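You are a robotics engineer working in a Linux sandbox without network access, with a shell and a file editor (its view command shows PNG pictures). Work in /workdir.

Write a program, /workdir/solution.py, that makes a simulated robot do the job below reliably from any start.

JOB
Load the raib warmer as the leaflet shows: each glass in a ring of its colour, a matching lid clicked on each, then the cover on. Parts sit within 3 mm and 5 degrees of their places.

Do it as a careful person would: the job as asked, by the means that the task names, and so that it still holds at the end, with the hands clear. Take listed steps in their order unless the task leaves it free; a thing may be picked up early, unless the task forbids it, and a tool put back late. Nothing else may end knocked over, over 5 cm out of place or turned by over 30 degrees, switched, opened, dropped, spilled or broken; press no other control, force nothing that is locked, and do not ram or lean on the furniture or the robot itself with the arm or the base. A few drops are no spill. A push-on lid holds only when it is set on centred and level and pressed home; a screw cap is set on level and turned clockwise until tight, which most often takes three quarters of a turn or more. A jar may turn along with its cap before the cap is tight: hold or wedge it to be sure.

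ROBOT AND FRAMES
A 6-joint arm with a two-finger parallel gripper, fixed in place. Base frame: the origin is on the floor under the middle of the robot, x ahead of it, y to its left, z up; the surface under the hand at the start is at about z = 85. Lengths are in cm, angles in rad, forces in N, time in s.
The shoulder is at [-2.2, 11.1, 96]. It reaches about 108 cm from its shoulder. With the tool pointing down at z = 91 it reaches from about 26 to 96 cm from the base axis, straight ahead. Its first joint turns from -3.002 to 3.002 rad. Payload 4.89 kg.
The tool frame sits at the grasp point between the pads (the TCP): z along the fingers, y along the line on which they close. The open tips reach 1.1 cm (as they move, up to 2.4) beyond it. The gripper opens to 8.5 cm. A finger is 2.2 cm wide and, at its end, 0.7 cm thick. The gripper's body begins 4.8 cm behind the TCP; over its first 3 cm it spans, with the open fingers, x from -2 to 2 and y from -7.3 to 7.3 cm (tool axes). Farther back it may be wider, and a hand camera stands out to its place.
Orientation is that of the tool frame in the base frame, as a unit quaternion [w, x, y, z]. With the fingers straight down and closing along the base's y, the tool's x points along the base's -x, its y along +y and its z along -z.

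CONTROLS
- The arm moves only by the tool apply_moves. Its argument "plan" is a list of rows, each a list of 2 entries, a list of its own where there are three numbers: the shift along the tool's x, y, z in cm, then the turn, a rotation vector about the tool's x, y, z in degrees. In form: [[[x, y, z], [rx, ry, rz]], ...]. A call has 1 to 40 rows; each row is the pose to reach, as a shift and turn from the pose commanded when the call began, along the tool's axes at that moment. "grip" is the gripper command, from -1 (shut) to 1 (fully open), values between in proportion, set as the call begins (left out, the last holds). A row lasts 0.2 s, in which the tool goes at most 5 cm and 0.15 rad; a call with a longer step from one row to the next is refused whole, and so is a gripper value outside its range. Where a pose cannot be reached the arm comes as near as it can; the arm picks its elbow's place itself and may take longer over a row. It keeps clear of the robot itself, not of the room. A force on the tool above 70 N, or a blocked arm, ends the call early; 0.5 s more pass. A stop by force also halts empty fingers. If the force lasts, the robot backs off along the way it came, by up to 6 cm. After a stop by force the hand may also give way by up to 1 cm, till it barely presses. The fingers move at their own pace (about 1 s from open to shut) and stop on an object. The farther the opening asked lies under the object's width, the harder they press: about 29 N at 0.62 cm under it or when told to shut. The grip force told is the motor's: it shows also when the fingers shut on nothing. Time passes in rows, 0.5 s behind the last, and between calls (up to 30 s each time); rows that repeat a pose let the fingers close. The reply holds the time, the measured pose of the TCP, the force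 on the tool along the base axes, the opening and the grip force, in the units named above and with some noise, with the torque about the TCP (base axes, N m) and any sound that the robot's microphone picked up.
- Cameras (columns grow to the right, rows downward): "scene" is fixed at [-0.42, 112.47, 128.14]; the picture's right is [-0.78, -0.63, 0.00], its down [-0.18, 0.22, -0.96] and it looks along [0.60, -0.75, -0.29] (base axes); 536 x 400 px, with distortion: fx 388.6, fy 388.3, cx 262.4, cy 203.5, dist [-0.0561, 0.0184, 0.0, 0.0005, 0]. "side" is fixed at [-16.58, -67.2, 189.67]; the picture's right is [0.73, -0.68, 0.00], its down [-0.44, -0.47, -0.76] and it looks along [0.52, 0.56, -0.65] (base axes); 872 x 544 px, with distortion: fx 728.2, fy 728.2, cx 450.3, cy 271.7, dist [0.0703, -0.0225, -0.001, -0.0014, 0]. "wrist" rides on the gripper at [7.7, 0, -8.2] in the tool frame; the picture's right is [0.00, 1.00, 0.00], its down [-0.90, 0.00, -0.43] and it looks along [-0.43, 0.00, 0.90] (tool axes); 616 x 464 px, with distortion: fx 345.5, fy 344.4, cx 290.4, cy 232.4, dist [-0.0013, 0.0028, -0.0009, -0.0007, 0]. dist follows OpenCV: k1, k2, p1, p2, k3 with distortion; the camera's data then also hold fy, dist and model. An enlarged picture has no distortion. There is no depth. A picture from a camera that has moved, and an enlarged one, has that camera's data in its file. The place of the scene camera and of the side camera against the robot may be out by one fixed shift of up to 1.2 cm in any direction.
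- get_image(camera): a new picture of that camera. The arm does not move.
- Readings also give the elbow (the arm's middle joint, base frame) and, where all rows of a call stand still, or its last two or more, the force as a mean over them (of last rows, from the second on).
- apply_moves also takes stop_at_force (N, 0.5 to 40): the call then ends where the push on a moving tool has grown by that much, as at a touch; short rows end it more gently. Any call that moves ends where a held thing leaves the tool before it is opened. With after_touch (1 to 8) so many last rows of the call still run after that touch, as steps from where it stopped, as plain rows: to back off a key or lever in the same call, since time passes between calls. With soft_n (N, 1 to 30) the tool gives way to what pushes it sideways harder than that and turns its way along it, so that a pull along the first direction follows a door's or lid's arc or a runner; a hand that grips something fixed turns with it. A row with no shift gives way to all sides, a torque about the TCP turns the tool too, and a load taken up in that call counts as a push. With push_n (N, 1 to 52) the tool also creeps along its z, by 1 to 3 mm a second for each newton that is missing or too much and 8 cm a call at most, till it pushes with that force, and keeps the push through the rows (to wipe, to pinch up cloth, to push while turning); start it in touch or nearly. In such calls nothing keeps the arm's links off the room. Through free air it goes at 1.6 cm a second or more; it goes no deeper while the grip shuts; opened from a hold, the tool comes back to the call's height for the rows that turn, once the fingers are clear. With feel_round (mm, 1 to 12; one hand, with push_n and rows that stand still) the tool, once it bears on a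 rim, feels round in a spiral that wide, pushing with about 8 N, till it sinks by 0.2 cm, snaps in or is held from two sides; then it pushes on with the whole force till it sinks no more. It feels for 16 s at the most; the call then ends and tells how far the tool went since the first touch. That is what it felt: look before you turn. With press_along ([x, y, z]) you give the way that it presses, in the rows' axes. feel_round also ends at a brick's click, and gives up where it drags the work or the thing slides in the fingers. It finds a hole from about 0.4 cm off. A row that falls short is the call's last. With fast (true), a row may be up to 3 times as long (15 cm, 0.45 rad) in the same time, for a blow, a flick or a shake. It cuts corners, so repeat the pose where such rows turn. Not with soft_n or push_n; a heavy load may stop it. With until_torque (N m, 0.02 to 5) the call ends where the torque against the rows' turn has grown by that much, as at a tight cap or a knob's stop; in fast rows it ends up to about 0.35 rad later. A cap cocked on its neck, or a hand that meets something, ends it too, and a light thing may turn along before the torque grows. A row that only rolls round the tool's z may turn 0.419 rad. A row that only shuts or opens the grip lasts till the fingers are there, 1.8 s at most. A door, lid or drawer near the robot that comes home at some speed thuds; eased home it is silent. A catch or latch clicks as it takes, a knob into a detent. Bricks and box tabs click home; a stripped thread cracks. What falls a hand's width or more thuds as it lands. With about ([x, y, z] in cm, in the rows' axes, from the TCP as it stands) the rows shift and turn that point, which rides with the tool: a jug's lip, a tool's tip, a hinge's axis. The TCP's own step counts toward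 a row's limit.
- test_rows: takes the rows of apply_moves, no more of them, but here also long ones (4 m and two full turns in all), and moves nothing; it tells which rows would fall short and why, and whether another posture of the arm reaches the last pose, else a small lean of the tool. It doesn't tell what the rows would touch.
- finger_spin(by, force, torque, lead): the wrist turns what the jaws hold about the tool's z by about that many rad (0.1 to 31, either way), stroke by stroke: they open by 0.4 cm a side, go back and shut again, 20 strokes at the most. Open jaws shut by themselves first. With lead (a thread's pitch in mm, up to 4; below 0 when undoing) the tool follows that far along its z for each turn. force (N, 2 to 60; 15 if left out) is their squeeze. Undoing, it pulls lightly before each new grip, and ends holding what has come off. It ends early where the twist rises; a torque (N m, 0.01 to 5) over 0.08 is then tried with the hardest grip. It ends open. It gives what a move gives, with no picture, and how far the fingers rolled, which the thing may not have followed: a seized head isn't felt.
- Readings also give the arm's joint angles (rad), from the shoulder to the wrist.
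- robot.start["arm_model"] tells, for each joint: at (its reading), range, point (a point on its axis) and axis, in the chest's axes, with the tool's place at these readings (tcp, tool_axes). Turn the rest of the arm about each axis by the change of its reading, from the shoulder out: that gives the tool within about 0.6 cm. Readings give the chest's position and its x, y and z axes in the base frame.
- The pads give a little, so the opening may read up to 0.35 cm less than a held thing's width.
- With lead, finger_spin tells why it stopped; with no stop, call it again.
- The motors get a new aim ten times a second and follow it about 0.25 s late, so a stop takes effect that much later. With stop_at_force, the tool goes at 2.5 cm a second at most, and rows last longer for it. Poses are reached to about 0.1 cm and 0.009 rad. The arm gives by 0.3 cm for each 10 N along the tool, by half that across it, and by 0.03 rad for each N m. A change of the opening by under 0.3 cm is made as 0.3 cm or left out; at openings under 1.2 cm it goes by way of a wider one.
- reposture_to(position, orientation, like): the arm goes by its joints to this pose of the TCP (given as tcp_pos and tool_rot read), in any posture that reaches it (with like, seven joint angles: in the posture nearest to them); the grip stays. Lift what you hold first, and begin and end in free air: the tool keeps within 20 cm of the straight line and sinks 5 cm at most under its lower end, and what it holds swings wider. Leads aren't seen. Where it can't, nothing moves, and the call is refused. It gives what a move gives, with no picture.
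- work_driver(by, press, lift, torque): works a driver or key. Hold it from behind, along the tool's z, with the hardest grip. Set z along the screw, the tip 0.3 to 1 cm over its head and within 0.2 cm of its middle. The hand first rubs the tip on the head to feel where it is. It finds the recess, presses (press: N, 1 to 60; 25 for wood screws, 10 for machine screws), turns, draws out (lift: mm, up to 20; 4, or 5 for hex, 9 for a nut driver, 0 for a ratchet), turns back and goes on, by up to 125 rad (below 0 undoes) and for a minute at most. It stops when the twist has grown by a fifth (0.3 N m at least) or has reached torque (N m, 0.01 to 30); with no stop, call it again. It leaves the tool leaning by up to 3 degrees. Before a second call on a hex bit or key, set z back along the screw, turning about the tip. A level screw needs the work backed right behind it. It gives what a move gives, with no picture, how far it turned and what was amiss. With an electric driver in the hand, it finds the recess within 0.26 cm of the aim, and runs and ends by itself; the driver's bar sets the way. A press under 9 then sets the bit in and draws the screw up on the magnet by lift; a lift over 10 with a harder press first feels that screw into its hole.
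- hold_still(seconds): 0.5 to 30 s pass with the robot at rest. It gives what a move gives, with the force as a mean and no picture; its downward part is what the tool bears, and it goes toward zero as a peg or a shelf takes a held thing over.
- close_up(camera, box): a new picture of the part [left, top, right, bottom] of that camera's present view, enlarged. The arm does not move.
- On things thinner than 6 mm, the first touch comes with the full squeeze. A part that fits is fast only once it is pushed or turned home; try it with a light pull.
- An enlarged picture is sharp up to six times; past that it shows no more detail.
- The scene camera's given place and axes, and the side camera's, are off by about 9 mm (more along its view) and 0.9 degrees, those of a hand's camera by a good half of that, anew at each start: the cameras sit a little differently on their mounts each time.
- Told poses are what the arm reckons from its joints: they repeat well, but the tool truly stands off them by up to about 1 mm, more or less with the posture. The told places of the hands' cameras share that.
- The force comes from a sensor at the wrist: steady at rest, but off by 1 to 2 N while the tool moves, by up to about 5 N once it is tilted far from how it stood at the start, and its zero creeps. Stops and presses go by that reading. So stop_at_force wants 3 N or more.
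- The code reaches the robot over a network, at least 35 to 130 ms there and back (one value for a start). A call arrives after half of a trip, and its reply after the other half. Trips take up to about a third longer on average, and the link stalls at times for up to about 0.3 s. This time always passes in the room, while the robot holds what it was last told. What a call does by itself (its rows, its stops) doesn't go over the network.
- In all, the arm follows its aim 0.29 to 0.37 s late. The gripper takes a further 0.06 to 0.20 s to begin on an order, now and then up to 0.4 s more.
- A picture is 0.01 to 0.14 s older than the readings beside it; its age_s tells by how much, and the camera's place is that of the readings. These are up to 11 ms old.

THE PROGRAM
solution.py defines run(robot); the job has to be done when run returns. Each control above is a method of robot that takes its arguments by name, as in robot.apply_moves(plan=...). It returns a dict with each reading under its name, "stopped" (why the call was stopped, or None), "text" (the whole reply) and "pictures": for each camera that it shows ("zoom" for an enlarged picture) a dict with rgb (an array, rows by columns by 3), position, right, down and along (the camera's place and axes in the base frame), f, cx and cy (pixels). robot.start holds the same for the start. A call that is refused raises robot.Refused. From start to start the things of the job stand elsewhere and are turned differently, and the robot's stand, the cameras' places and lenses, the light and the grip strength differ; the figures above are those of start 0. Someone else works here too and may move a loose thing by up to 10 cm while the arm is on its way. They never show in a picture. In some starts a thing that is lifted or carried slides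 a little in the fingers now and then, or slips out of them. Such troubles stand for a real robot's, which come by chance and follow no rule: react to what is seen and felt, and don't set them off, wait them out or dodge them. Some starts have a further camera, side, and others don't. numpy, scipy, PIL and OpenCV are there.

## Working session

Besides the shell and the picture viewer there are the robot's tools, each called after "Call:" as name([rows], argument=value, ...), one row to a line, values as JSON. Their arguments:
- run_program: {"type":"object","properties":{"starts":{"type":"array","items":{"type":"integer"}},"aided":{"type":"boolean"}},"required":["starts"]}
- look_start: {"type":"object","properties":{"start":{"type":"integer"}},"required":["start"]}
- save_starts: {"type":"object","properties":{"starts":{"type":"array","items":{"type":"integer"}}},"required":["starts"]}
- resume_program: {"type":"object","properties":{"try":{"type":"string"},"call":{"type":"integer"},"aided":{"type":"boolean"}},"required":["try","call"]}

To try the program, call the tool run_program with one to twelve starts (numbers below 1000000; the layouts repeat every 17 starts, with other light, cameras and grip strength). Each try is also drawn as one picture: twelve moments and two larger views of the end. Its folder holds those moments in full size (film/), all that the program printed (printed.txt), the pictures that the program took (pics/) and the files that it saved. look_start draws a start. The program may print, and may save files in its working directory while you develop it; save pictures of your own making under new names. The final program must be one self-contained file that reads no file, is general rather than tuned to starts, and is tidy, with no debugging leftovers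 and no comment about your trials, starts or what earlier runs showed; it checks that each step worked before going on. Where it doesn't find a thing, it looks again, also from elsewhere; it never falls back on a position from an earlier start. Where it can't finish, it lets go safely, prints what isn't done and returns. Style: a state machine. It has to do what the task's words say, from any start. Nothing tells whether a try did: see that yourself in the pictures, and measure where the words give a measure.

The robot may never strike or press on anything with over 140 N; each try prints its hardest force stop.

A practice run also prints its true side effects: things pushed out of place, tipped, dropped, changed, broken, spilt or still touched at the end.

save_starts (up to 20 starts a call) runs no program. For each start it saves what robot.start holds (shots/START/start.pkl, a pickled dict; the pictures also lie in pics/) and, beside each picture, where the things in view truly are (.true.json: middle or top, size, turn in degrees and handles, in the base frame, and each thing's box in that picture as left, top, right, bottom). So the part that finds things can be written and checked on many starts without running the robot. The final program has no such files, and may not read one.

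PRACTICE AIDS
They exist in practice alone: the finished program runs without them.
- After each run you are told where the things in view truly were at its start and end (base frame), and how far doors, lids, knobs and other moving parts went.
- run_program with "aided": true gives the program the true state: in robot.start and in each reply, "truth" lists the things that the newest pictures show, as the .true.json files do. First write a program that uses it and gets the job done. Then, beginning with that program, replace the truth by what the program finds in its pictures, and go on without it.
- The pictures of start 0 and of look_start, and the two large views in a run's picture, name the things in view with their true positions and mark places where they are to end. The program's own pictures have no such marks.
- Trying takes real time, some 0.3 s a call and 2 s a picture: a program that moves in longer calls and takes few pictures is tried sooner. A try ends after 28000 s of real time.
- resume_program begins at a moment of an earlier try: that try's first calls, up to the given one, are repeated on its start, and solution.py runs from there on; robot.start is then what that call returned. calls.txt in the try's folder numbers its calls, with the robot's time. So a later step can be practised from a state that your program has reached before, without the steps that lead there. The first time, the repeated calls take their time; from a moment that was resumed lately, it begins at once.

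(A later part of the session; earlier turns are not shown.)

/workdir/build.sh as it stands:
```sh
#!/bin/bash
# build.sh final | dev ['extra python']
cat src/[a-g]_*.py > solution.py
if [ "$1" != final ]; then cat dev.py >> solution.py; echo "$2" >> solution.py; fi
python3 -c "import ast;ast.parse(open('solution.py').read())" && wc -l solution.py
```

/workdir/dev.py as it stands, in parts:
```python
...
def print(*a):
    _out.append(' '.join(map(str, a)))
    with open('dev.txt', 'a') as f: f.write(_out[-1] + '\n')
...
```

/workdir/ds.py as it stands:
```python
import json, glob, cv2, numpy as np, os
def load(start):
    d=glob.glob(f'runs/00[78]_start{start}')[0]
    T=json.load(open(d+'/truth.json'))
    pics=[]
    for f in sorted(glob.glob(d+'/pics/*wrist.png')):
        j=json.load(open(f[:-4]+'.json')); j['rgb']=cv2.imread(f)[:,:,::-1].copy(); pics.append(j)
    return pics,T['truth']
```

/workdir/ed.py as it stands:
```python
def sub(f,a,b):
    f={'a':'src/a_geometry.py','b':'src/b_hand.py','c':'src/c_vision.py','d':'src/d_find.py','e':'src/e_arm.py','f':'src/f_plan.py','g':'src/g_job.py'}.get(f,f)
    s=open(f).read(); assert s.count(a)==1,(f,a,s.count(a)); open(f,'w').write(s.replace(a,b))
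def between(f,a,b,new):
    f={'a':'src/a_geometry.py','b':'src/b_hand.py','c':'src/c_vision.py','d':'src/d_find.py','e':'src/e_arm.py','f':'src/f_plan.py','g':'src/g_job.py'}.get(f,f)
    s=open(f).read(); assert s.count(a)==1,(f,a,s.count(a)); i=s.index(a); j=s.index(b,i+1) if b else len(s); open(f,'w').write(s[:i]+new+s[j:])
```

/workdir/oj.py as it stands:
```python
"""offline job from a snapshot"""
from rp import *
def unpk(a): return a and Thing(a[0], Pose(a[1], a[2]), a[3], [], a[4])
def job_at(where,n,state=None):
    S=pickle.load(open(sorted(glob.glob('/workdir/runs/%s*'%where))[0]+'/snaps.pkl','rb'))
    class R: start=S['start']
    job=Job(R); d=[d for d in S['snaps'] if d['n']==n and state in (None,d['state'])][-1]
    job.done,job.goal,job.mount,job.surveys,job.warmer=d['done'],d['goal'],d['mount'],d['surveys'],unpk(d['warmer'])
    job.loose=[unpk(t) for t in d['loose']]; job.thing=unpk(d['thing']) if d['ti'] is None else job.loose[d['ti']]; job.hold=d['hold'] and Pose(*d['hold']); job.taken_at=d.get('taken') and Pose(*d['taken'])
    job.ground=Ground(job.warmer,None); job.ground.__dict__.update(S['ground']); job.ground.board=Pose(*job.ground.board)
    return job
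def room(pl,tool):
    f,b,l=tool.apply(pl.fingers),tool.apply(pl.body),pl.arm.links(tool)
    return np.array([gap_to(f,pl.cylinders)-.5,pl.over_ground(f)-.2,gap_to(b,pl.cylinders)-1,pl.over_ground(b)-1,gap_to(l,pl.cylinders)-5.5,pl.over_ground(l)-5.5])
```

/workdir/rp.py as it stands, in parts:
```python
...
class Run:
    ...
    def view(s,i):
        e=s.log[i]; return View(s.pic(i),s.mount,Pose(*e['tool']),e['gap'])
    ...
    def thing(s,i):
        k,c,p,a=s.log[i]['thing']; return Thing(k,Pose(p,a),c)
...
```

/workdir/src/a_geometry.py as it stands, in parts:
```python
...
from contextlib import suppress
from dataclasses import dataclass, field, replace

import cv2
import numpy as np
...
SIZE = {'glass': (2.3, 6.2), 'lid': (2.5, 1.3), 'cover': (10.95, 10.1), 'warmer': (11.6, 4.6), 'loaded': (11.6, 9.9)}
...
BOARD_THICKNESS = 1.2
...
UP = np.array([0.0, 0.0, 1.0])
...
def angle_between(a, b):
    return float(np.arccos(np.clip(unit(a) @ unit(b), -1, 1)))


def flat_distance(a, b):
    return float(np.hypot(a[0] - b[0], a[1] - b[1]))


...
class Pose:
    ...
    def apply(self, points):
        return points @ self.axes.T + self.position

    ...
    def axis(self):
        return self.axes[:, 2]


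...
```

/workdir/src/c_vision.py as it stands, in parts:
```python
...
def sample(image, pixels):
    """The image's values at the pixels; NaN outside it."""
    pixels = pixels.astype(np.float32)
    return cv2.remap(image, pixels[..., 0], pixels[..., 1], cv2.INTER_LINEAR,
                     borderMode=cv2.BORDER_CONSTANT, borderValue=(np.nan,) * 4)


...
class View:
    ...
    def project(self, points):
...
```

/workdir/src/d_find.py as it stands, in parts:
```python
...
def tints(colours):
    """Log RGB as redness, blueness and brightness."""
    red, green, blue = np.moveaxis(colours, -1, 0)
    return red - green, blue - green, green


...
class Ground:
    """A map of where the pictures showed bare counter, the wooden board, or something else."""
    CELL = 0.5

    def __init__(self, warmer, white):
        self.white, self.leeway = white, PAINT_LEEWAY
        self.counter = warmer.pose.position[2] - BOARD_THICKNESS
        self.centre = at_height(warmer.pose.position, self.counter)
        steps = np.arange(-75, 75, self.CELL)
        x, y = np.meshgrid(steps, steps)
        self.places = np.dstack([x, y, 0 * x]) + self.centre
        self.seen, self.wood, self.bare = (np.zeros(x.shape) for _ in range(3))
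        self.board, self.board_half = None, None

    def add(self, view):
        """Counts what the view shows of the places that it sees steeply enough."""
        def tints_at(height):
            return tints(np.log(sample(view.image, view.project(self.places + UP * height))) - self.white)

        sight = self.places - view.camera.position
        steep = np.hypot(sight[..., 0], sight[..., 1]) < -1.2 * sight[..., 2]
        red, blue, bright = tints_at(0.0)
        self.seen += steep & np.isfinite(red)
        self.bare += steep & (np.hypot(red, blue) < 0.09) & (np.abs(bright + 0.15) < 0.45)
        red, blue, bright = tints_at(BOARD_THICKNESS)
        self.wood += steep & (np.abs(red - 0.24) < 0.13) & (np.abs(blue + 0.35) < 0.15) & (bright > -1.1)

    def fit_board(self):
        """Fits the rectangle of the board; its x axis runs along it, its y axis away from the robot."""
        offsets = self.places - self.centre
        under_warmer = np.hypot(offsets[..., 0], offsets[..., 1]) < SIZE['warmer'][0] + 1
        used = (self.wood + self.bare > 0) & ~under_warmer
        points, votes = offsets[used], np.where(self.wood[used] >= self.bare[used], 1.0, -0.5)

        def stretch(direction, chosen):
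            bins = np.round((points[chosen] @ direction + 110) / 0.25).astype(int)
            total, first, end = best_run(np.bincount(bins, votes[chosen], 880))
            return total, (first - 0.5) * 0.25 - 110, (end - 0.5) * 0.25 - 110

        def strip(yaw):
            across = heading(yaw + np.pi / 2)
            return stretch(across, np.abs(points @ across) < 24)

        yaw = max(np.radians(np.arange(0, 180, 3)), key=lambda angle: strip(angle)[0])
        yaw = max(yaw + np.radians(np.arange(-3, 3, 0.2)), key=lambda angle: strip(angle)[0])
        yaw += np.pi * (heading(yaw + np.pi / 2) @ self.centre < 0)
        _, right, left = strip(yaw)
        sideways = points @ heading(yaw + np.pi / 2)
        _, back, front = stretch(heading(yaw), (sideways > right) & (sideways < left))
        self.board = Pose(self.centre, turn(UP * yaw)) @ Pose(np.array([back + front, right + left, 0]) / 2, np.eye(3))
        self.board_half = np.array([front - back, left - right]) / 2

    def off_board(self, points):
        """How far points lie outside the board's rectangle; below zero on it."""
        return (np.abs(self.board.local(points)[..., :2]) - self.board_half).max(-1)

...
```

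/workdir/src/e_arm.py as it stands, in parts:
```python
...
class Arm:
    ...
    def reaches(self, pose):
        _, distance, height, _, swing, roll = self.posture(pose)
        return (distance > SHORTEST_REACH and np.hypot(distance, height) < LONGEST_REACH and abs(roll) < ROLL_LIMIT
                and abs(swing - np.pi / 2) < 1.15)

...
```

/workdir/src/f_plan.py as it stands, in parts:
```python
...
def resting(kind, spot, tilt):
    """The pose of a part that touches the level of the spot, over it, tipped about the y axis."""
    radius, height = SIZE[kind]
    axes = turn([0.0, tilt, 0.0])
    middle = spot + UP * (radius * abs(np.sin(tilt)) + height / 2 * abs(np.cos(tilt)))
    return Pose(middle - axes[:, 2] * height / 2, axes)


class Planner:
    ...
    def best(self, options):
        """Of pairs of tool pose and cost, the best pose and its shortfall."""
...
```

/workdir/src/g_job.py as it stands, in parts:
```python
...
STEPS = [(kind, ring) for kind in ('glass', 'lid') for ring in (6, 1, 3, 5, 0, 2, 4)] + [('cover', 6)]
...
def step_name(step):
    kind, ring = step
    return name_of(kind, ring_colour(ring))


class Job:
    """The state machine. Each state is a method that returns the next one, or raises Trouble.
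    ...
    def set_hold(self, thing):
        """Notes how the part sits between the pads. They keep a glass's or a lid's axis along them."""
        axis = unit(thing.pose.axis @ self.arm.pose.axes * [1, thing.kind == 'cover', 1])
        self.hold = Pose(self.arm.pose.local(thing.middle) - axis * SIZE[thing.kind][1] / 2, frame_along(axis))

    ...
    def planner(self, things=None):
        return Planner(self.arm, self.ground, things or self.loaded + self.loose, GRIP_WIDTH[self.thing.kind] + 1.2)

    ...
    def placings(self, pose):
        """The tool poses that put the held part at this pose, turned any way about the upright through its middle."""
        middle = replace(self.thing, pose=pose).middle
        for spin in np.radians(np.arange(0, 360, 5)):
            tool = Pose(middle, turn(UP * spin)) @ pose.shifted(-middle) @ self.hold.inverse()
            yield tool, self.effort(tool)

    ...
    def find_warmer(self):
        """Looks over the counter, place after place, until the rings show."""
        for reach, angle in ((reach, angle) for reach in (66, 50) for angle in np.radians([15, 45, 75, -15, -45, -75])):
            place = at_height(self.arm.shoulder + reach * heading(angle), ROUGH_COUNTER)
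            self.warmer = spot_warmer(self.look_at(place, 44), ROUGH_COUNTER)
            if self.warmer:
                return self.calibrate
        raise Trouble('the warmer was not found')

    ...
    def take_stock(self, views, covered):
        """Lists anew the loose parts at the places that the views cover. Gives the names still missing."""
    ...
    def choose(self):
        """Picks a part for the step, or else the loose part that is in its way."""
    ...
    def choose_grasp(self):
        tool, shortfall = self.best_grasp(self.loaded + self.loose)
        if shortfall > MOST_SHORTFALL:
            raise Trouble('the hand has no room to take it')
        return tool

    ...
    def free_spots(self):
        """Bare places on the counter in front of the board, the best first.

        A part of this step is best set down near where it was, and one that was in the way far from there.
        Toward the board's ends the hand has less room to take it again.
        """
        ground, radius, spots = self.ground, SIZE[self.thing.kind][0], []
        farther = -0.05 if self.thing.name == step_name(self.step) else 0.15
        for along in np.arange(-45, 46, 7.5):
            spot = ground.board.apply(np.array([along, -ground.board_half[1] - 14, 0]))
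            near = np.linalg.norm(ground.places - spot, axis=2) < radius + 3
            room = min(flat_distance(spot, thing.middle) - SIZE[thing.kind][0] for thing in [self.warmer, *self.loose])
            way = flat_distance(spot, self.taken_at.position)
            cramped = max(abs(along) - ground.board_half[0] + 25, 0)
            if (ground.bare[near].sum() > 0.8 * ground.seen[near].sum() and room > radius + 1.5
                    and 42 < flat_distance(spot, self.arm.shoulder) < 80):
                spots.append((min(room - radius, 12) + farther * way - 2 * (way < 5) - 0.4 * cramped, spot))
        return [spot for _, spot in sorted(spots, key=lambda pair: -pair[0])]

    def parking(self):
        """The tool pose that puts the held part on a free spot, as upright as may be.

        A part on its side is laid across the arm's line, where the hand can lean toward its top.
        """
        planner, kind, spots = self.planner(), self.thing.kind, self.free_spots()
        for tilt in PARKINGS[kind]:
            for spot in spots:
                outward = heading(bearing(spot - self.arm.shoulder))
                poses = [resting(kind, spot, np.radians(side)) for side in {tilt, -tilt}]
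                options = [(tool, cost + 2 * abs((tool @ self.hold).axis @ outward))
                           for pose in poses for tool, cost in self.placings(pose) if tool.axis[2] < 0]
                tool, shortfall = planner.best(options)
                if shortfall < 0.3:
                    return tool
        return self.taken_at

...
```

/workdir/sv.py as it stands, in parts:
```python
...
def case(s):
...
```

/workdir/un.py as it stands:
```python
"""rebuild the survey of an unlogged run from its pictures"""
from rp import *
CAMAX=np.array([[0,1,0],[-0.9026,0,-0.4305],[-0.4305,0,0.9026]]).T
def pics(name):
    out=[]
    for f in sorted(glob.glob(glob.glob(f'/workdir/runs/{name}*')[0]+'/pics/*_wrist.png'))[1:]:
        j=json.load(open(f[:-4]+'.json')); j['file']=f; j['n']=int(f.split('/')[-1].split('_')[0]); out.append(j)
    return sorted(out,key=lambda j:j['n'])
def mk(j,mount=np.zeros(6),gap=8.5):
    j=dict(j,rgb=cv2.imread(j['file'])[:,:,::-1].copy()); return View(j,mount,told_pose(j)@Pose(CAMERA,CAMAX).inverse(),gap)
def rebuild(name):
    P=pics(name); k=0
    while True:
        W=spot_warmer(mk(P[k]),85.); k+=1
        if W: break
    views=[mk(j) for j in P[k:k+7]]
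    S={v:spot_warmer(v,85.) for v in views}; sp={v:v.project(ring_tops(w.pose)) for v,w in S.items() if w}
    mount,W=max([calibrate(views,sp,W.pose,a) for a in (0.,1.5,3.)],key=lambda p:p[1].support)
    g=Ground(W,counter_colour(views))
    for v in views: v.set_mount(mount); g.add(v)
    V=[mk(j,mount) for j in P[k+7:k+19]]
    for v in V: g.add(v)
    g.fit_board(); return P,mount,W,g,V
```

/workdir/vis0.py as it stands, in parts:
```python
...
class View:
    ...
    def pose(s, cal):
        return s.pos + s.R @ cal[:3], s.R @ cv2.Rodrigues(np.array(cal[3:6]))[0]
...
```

```bash
cd /workdir; cat > t69.py <<'E'
from un import *
from oj import room
P,m,W,g,V=rebuild('027_start211')
class R: start=pickle.load(open('shots/211/start.pkl','rb'))
job=Job(R); job.mount,job.warmer,job.ground=m,W,g
job.take_stock(V,lambda p:g.off_board(p)<28)
pickle.dump((job.loose,),open('/dev/null','wb')) if 0 else 0
job.done=STEPS[:3]
job.loose=[t for t in job.loose if not(t.name in('white glass','pink glass') and not t.lying)]
print('shoulder',job.arm.shoulder)
print(job.choose().__name__,job.thing.name,job.thing.middle,job.thing.pose.axis)
tool=job.choose_grasp(); job.arm.pose=tool; job.set_hold(job.thing); job.loose.remove(job.thing); job.taken_at=tool; job.arm.gap=4.6
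print('lean',np.degrees(angle_between(tool.axis,-UP)),'hold axis',job.hold.axis,'foot',job.hold.position)
S=job.free_spots(); print(np.array(S))
pl=job.planner()
for tilt in (0,90):
  for spot in S:
    poses=[resting('glass',spot,np.radians(s)) for s in {tilt,-tilt}]
    opts=[(t,c) for p in poses for t,c in job.placings(p) if t.axis[2]<0]
    t,s=pl.best(opts); print(tilt,spot,len(opts),sum(job.arm.reaches(t) for t,c in opts),s, room(pl,t) if t else None)
print(job.parking() is job.taken_at)
E
python3 t69.py
```

```text
shoulder [ 6.    0.02 96.  ]
study pink glass [81.78 -5.21 87.15] [-1.   -0.03  0.02]
lean 39.636236360565086 hold axis [-0.77 -0.   -0.64] foot [2.99 0.   3.45]
[]
True
```

```bash
cd /workdir; cat > t70.py <<'E'
from un import *
import sv
def even_maps(g,V):
    out={}; seen=0
    for v in V:
        sight=g.places-v.camera.position; steep=np.hypot(sight[...,0],sight[...,1])<-1.2*sight[...,2]
        c=cv2.GaussianBlur(np.log(sample(v.image,v.project(g.places)))-g.white,(0,0),1.0)
        slope=np.linalg.norm(np.gradient(c,0.5,axis=(0,1)),axis=(0,3)); red,blue,bright=tints(c)
        seen=seen+(steep&np.isfinite(slope))
        for th in (0.06,0.1,0.15): out[th]=out.get(th,0)+(steep&(slope<th)&(np.hypot(red,blue)<0.3))
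    return seen,out
rows=[]
names=[d[5:] for d in sorted(sum((glob.glob('runs/%s*'%a) for a in ['024','025','026']),[])) if d[5:]!='024_start159']+['027_start211']
for name in names:
    if name.startswith('027'): P,m,W,g,V=rebuild(name); T=[{'centre':[44.2,-32.4]},{'centre':[51,-17.9]}]
    else: V,g,W,T=sv.case(name)
    seen,out=even_maps(g,V)
    for off in (14,9):
      for along in np.arange(-45,46,5):
        spot=g.board.apply(np.array([along,-g.board_half[1]-off,0])); near=np.linalg.norm(g.places-spot,axis=2)<5.3
        d=min(flat_distance(spot,t['centre']) for t in T)
        rows.append([d,off,g.bare[near].sum()/max(g.seen[near].sum(),1)]+[o[near].sum()/max(seen[near].sum(),1) for o in out.values()])
R=np.array(rows); np.save('x70.npy',R)
for lab,s in (('free14',(R[:,0]>9)&(R[:,1]==14)),('free9',(R[:,0]>9)&(R[:,1]==9)),('<3',R[:,0]<3),('3-5',(R[:,0]>3)&(R[:,0]<5))):
    print(lab,s.sum()); print(np.quantile(R[s][:,2:],[0,.02,.1,.5,.9,1],axis=0).T)
E
python3 t70.py
```

```text
free14 620
[[0.   0.42 1.   1.   1.   1.  ]
 [0.5  0.75 0.89 1.   1.   1.  ]
 [0.87 0.95 0.97 1.   1.   1.  ]
 [0.88 0.99 1.   1.   1.   1.  ]]
free9 560
[[0.   0.43 0.99 1.   1.   1.  ]
 [0.3  0.57 0.89 0.98 1.   1.  ]
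 [0.34 0.79 0.98 1.   1.   1.  ]
 [0.46 0.91 0.99 1.   1.   1.  ]]
<3 17
[[0.67 0.67 0.68 0.7  0.74 0.74]
 [0.18 0.2  0.23 0.26 0.36 0.46]
 [0.23 0.26 0.31 0.37 0.44 0.5 ]
 [0.31 0.33 0.39 0.44 0.5  0.55]]
3-5 41
[[0.68 0.71 0.74 0.79 0.82 0.87]
 [0.27 0.29 0.31 0.49 0.6  0.73]
 [0.39 0.4  0.45 0.58 0.64 0.76]
 [0.47 0.5  0.51 0.62 0.68 0.8 ]]
```

```bash
cd /workdir; python3 - <<'E'
from ed import *
between('d','''    def add(self, view):''','''    def fit_board''','''    def add(self, view):
        """Counts what the view shows of the places that it sees steeply enough."""
        def colours_at(height):
            return np.log(sample(view.image, view.project(self.places + UP * height))) - self.white

        sight = self.places - view.camera.position
        steep = np.hypot(sight[..., 0], sight[..., 1]) < -1.2 * sight[..., 2]
        colours = colours_at(0.0)
        red, blue, bright = tints(colours)
        slope = np.linalg.norm(np.gradient(cv2.GaussianBlur(colours, (0, 0), 1.0), self.CELL, axis=(0, 1)), axis=(0, 3))
        self.seen += steep & np.isfinite(slope)
        self.even += steep & (slope < 0.15) & (np.hypot(red, blue) < 0.3)
        self.grey += steep & (np.hypot(red, blue) < 0.09) & (np.abs(bright + 0.15) < 0.45)
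        red, blue, bright = tints(colours_at(BOARD_THICKNESS))
        self.wood += steep & (np.abs(red - 0.24) < 0.13) & (np.abs(blue + 0.35) < 0.15) & (bright > -1.1)

    def bare(self, spot, radius):
        """Whether the counter round the spot has shown even, with nothing on it."""
        near = np.linalg.norm(self.places - spot, axis=2) < radius
        return self.even[near].sum() > 0.85 * self.seen[near].sum()

''')
sub('d','''        self.seen, self.wood, self.bare = (np.zeros(x.shape) for _ in range(3))''','''        self.seen, self.even, self.grey, self.wood = (np.zeros(x.shape) for _ in range(4))''')
sub('d','(self.wood + self.bare > 0)','(self.wood + self.grey > 0)')
sub('d','self.wood[used] >= self.bare[used]','self.wood[used] >= self.grey[used]')
sub('d','"""A map of where the pictures showed bare counter, the wooden board, or something else."""','"""A map of how often the pictures showed each place, and showed it even, grey as the counter or as wood."""')
between('g','''        Toward the board's ends the hand''','''    def parking''','''        Near the board, toward its ends and near the robot, the hand has less room to take it again.
        """
        ground, radius, spots = self.ground, SIZE[self.thing.kind][0], []
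        farther = -0.05 if self.thing.name == step_name(self.step) else 0.15
        for along, ahead in product(np.arange(-45, 46, 7.5), (14, 9)):
            spot = ground.board.apply(np.array([along, -ground.board_half[1] - ahead, 0]))
            room = min(flat_distance(spot, thing.middle) - SIZE[thing.kind][0] for thing in [self.warmer, *self.loose])
            way, reach = flat_distance(spot, self.taken_at.position), flat_distance(spot, self.arm.shoulder)
            cramped = 0.4 * max(abs(along) - ground.board_half[0] + 25, 0) + 0.8 * (14 - ahead) + max(42 - reach, 0)
            if ground.bare(spot, radius + 3) and room > radius + 1.5 and 37 < reach < 80:
                spots.append((min(room - radius, 12) + farther * way - 2 * (way < 5) - cramped, spot))
        return [spot for _, spot in sorted(spots, key=lambda pair: -pair[0])]

''')
sub('a','from dataclasses import dataclass, field, replace\n','from dataclasses import dataclass, field, replace\nfrom itertools import product\n')
sub('g','''        for reach, angle in ((reach, angle) for reach in (66, 50) for angle in np.radians([15, 45, 75, -15, -45, -75])):''','''        for reach, angle in product((66, 50), np.radians([15, 45, 75, -15, -45, -75])):''')
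E
./build.sh dev; python3 t69.py; grep -n "" runs/027_start201/calls.txt | sed -n '1p;255,330p' | awk '{printf "%s %s %s | ", $1,$2,$4}'
```

```text
1822 solution.py
shoulder [ 6.    0.02 96.  ]
study pink glass [81.78 -5.21 87.15] [-1.   -0.03  0.02]
lean 39.636236360565086 hold axis [-0.77 -0.   -0.64] foot [2.99 0.   3.45]
[[ 38.11  33.57  85.11]
 [ 38.14  26.07  85.11]
 [ 38.08  41.07  85.11]
 [ 38.16  18.57  85.11]
 [ 43.14  26.08  85.11]
 [ 38.06  48.57  85.11]
 [ 43.16  18.58  85.11]
 [ 43.11  33.58  85.11]
 [ 38.03  56.07  85.11]
 [ 43.08  41.08  85.11]
 [ 43.22   3.58  85.11]
 [ 38.29 -18.93  85.11]
 [ 43.19  11.08  85.11]
 [ 43.24  -3.92  85.11]
 [ 43.06  48.58  85.11]
 [ 43.27 -11.42  85.11]
 [ 38.32 -26.43  85.11]
 [ 43.29 -18.92  85.11]
 [ 43.03  56.08  85.11]]
0 [38.11 33.57 85.11] 72 49 0 [13.5   2.22 16.81  0.78 23.18  5.35]
0 [38.14 26.07 85.11] 72 41 0 [13.53  2.22 14.97  0.78 23.58  7.66]
0 [38.08 41.07 85.11] 72 64 0 [11.37  2.22 11.81  0.78 20.53  4.62]
0 [38.16 18.57 85.11] 72 36 0 [12.29  2.22 14.24  0.78 21.65  9.29]
0 [43.14 26.08 85.11] 72 47 0 [ 9.23  2.22 11.29  0.78 19.7   5.69]
0 [38.06 48.57 85.11] 72 64 0 [12.23  2.22 11.66  0.78 18.2   4.61]
0 [43.16 18.58 85.11] 72 42 0 [ 8.35  2.22 10.73  0.78 18.76  8.15]
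0 [43.11 33.58 85.11] 72 56 0 [ 7.81  2.22 11.06  0.78 18.41  4.61]
0 [38.03 56.07 85.11] 72 64 0 [11.87  2.22 12.05  0.78 14.73  4.98]
0 [43.08 41.08 85.11] 72 64 0 [ 6.55  2.22  7.47  0.78 16.39  4.61]
0 [43.22  3.58 85.11] 72 36 0 [ 4.61  2.22  4.04  0.78 12.22  8.94]
0 [ 38.29 -18.93  85.11] 72 37 0 [ 4.78  2.22  4.55  0.78 12.42  8.09]
0 [43.19 11.08 85.11] 72 38 0 [ 5.27  2.22  6.3   0.78 15.88  9.29]
0 [43.24 -3.92 85.11] 72 38 0 [ 6.25  2.22  5.15  0.78 10.3   8.09]
0 [43.06 48.58 85.11] 72 65 0 [ 7.82  2.22  7.31  0.78 15.47  4.6 ]
0 [ 43.27 -11.42  85.11] 72 40 0 [ 4.74  2.22  4.33  0.78 10.95  8.09]
0 [ 38.32 -26.43  85.11] 72 42 0 [ 3.05  2.22  5.04  0.78 11.54  7.97]
0 [ 43.29 -18.92  85.11] 72 42 0 [ 1.72  2.22  3.89  0.78 12.06  7.48]
0 [43.03 56.08 85.11] 72 65 0 [ 7.24  2.22  7.87  0.78 11.42  5.13]
90 [38.11 33.57 85.11] 72 57 0 [11.54  0.63 11.25  3.7  19.22  9.78]
90 [38.14 26.07 85.11] 72 50 0 [11.38  0.63 10.46  3.7  17.37  9.78]
90 [38.08 41.07 85.11] 72 68 0 [13.05  0.63 13.65  3.7  19.51  9.78]
90 [38.16 18.57 85.11] 72 45 0 [8.13 0.63 2.74 3.04 3.83 8.58]
90 [43.14 26.08 85.11] 72 56 0 [ 6.2   0.63  4.96  3.58 10.98  8.58]
90 [38.06 48.57 85.11] 72 68 0 [13.74  0.63 14.95  3.7  19.08  9.78]
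90 [43.16 18.58 85.11] 72 50 0 [2.83 0.63 0.07 2.5  1.7  8.58]
90 [43.11 33.58 85.11] 72 65 0 [ 6.08  0.63  5.71  3.7  13.91  9.78]
90 [38.03 56.07 85.11] 72 68 0 [8.63 0.63 6.64 3.7  7.6  8.58]
90 [43.08 41.08 85.11] 72 69 0 [ 7.74  0.63  9.01  3.7  15.36  9.78]
90 [43.22  3.58 85.11] 72 45 0 [ 6.2   0.63  4.98  2.76 13.07  8.58]
90 [ 38.29 -18.93  85.11] 72 45 0 [ 5.52  0.63  4.99  3.7  14.02  9.78]
90 [43.19 11.08 85.11] 72 47 0 [ 3.53  0.63  2.92  2.5  11.74  8.58]
90 [43.24 -3.92 85.11] 72 45 0 [ 5.82  0.63  4.86  3.63 12.42  8.58]
90 [43.06 48.58 85.11] 72 69 0 [ 8.62  0.63  9.74  3.7  15.48  9.78]
90 [ 43.27 -11.42  85.11] 72 47 0 [ 3.14  0.63  4.32  3.7  13.11  9.78]
90 [ 38.32 -26.43  85.11] 72 50 0 [ 2.11  0.63  5.82  3.7  14.71  9.78]
90 [ 43.29 -18.92  85.11] 72 51 0 [ 3.67  0.63  3.42  3.7  12.3   9.78]
90 [43.03 56.08 85.11] 72 69 0 [4.06 0.63 2.68 2.5  3.99 8.58]
False
1:1 3.3 apply_moves | 255:255 497.2 get_image | 256:256 498.4 apply_moves | 257:257 501.7 apply_moves | 258:258 504.6 apply_moves | 259:259 505.7 apply_moves | 260:260 507.4 apply_moves | 261:261 508.5 apply_moves | 262:262 510.0 apply_moves | 263:263 511.9 apply_moves | 264:264 511.9 get_image | 265:265 514.0 apply_moves | 266:266 515.9 apply_moves | 267:267 519.9 apply_moves | 268:268 521.0 apply_moves | 269:269 523.1 apply_moves | 270:270 525.0 apply_moves | 271:271 525.0 get_image | 272:272 529.9 apply_moves | 273:273 530.0 get_image | 274:274 531.4 apply_moves | 275:275 532.5 apply_moves | 276:276 536.4 apply_moves | 277:277 536.4 get_image | 278:278 538.4 apply_moves | 279:279 539.4 apply_moves | 280:280 544.3 apply_moves | 281:281 544.3 get_image | 282:282 545.5 apply_moves | 283:283 548.6 apply_moves | 284:284 549.9 apply_moves | 285:285 551.0 apply_moves | 286:286 552.2 apply_moves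 | 287:287 554.5 apply_moves | 288:288 554.6 get_image | 289:289 556.5 apply_moves | 290:290 558.4 apply_moves | 291:291 562.3 apply_moves | 292:292 563.4 apply_moves | 293:293 565.4 apply_moves | 294:294 567.3 apply_moves | 295:295 567.4 get_image | 296:296 571.2 apply_moves | 297:297 571.3 get_image | 298:298 572.7 apply_moves | 299:299 573.8 apply_moves | 300:300 577.6 apply_moves | 301:301 577.7 get_image | 302:302 579.6 apply_moves | 303:303 580.7 apply_moves | 304:304 584.3 apply_moves | 305:305 584.4 get_image | 306:306 585.5 apply_moves | 307:307 588.9 apply_moves | 308:308 591.8 apply_moves | 309:309 592.9 apply_moves | 310:310 594.4 apply_moves | 311:311 595.5 apply_moves | 312:312 597.0 apply_moves | 313:313 598.9 apply_moves | 314:314 598.9 get_image | 315:315 604.2 apply_moves | 316:316 605.9 apply_moves | 317:317 606.0 get_image | 318:318 607.3 apply_moves | 319:319 608.4 apply_moves | 320:320 612.2 apply_moves | 321:321 612.3 get_image | 322:322 614.0 apply_moves | 323:323 615.7 apply_moves | 324:324 617.0 apply_moves | 325:325 618.3 apply_moves | 326:326 619.2 apply_moves | 327:327 621.3 apply_moves | 328:328 621.3 get_image | 329:329 624.6 apply_moves | 330:330 624.7 get_image | 
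```

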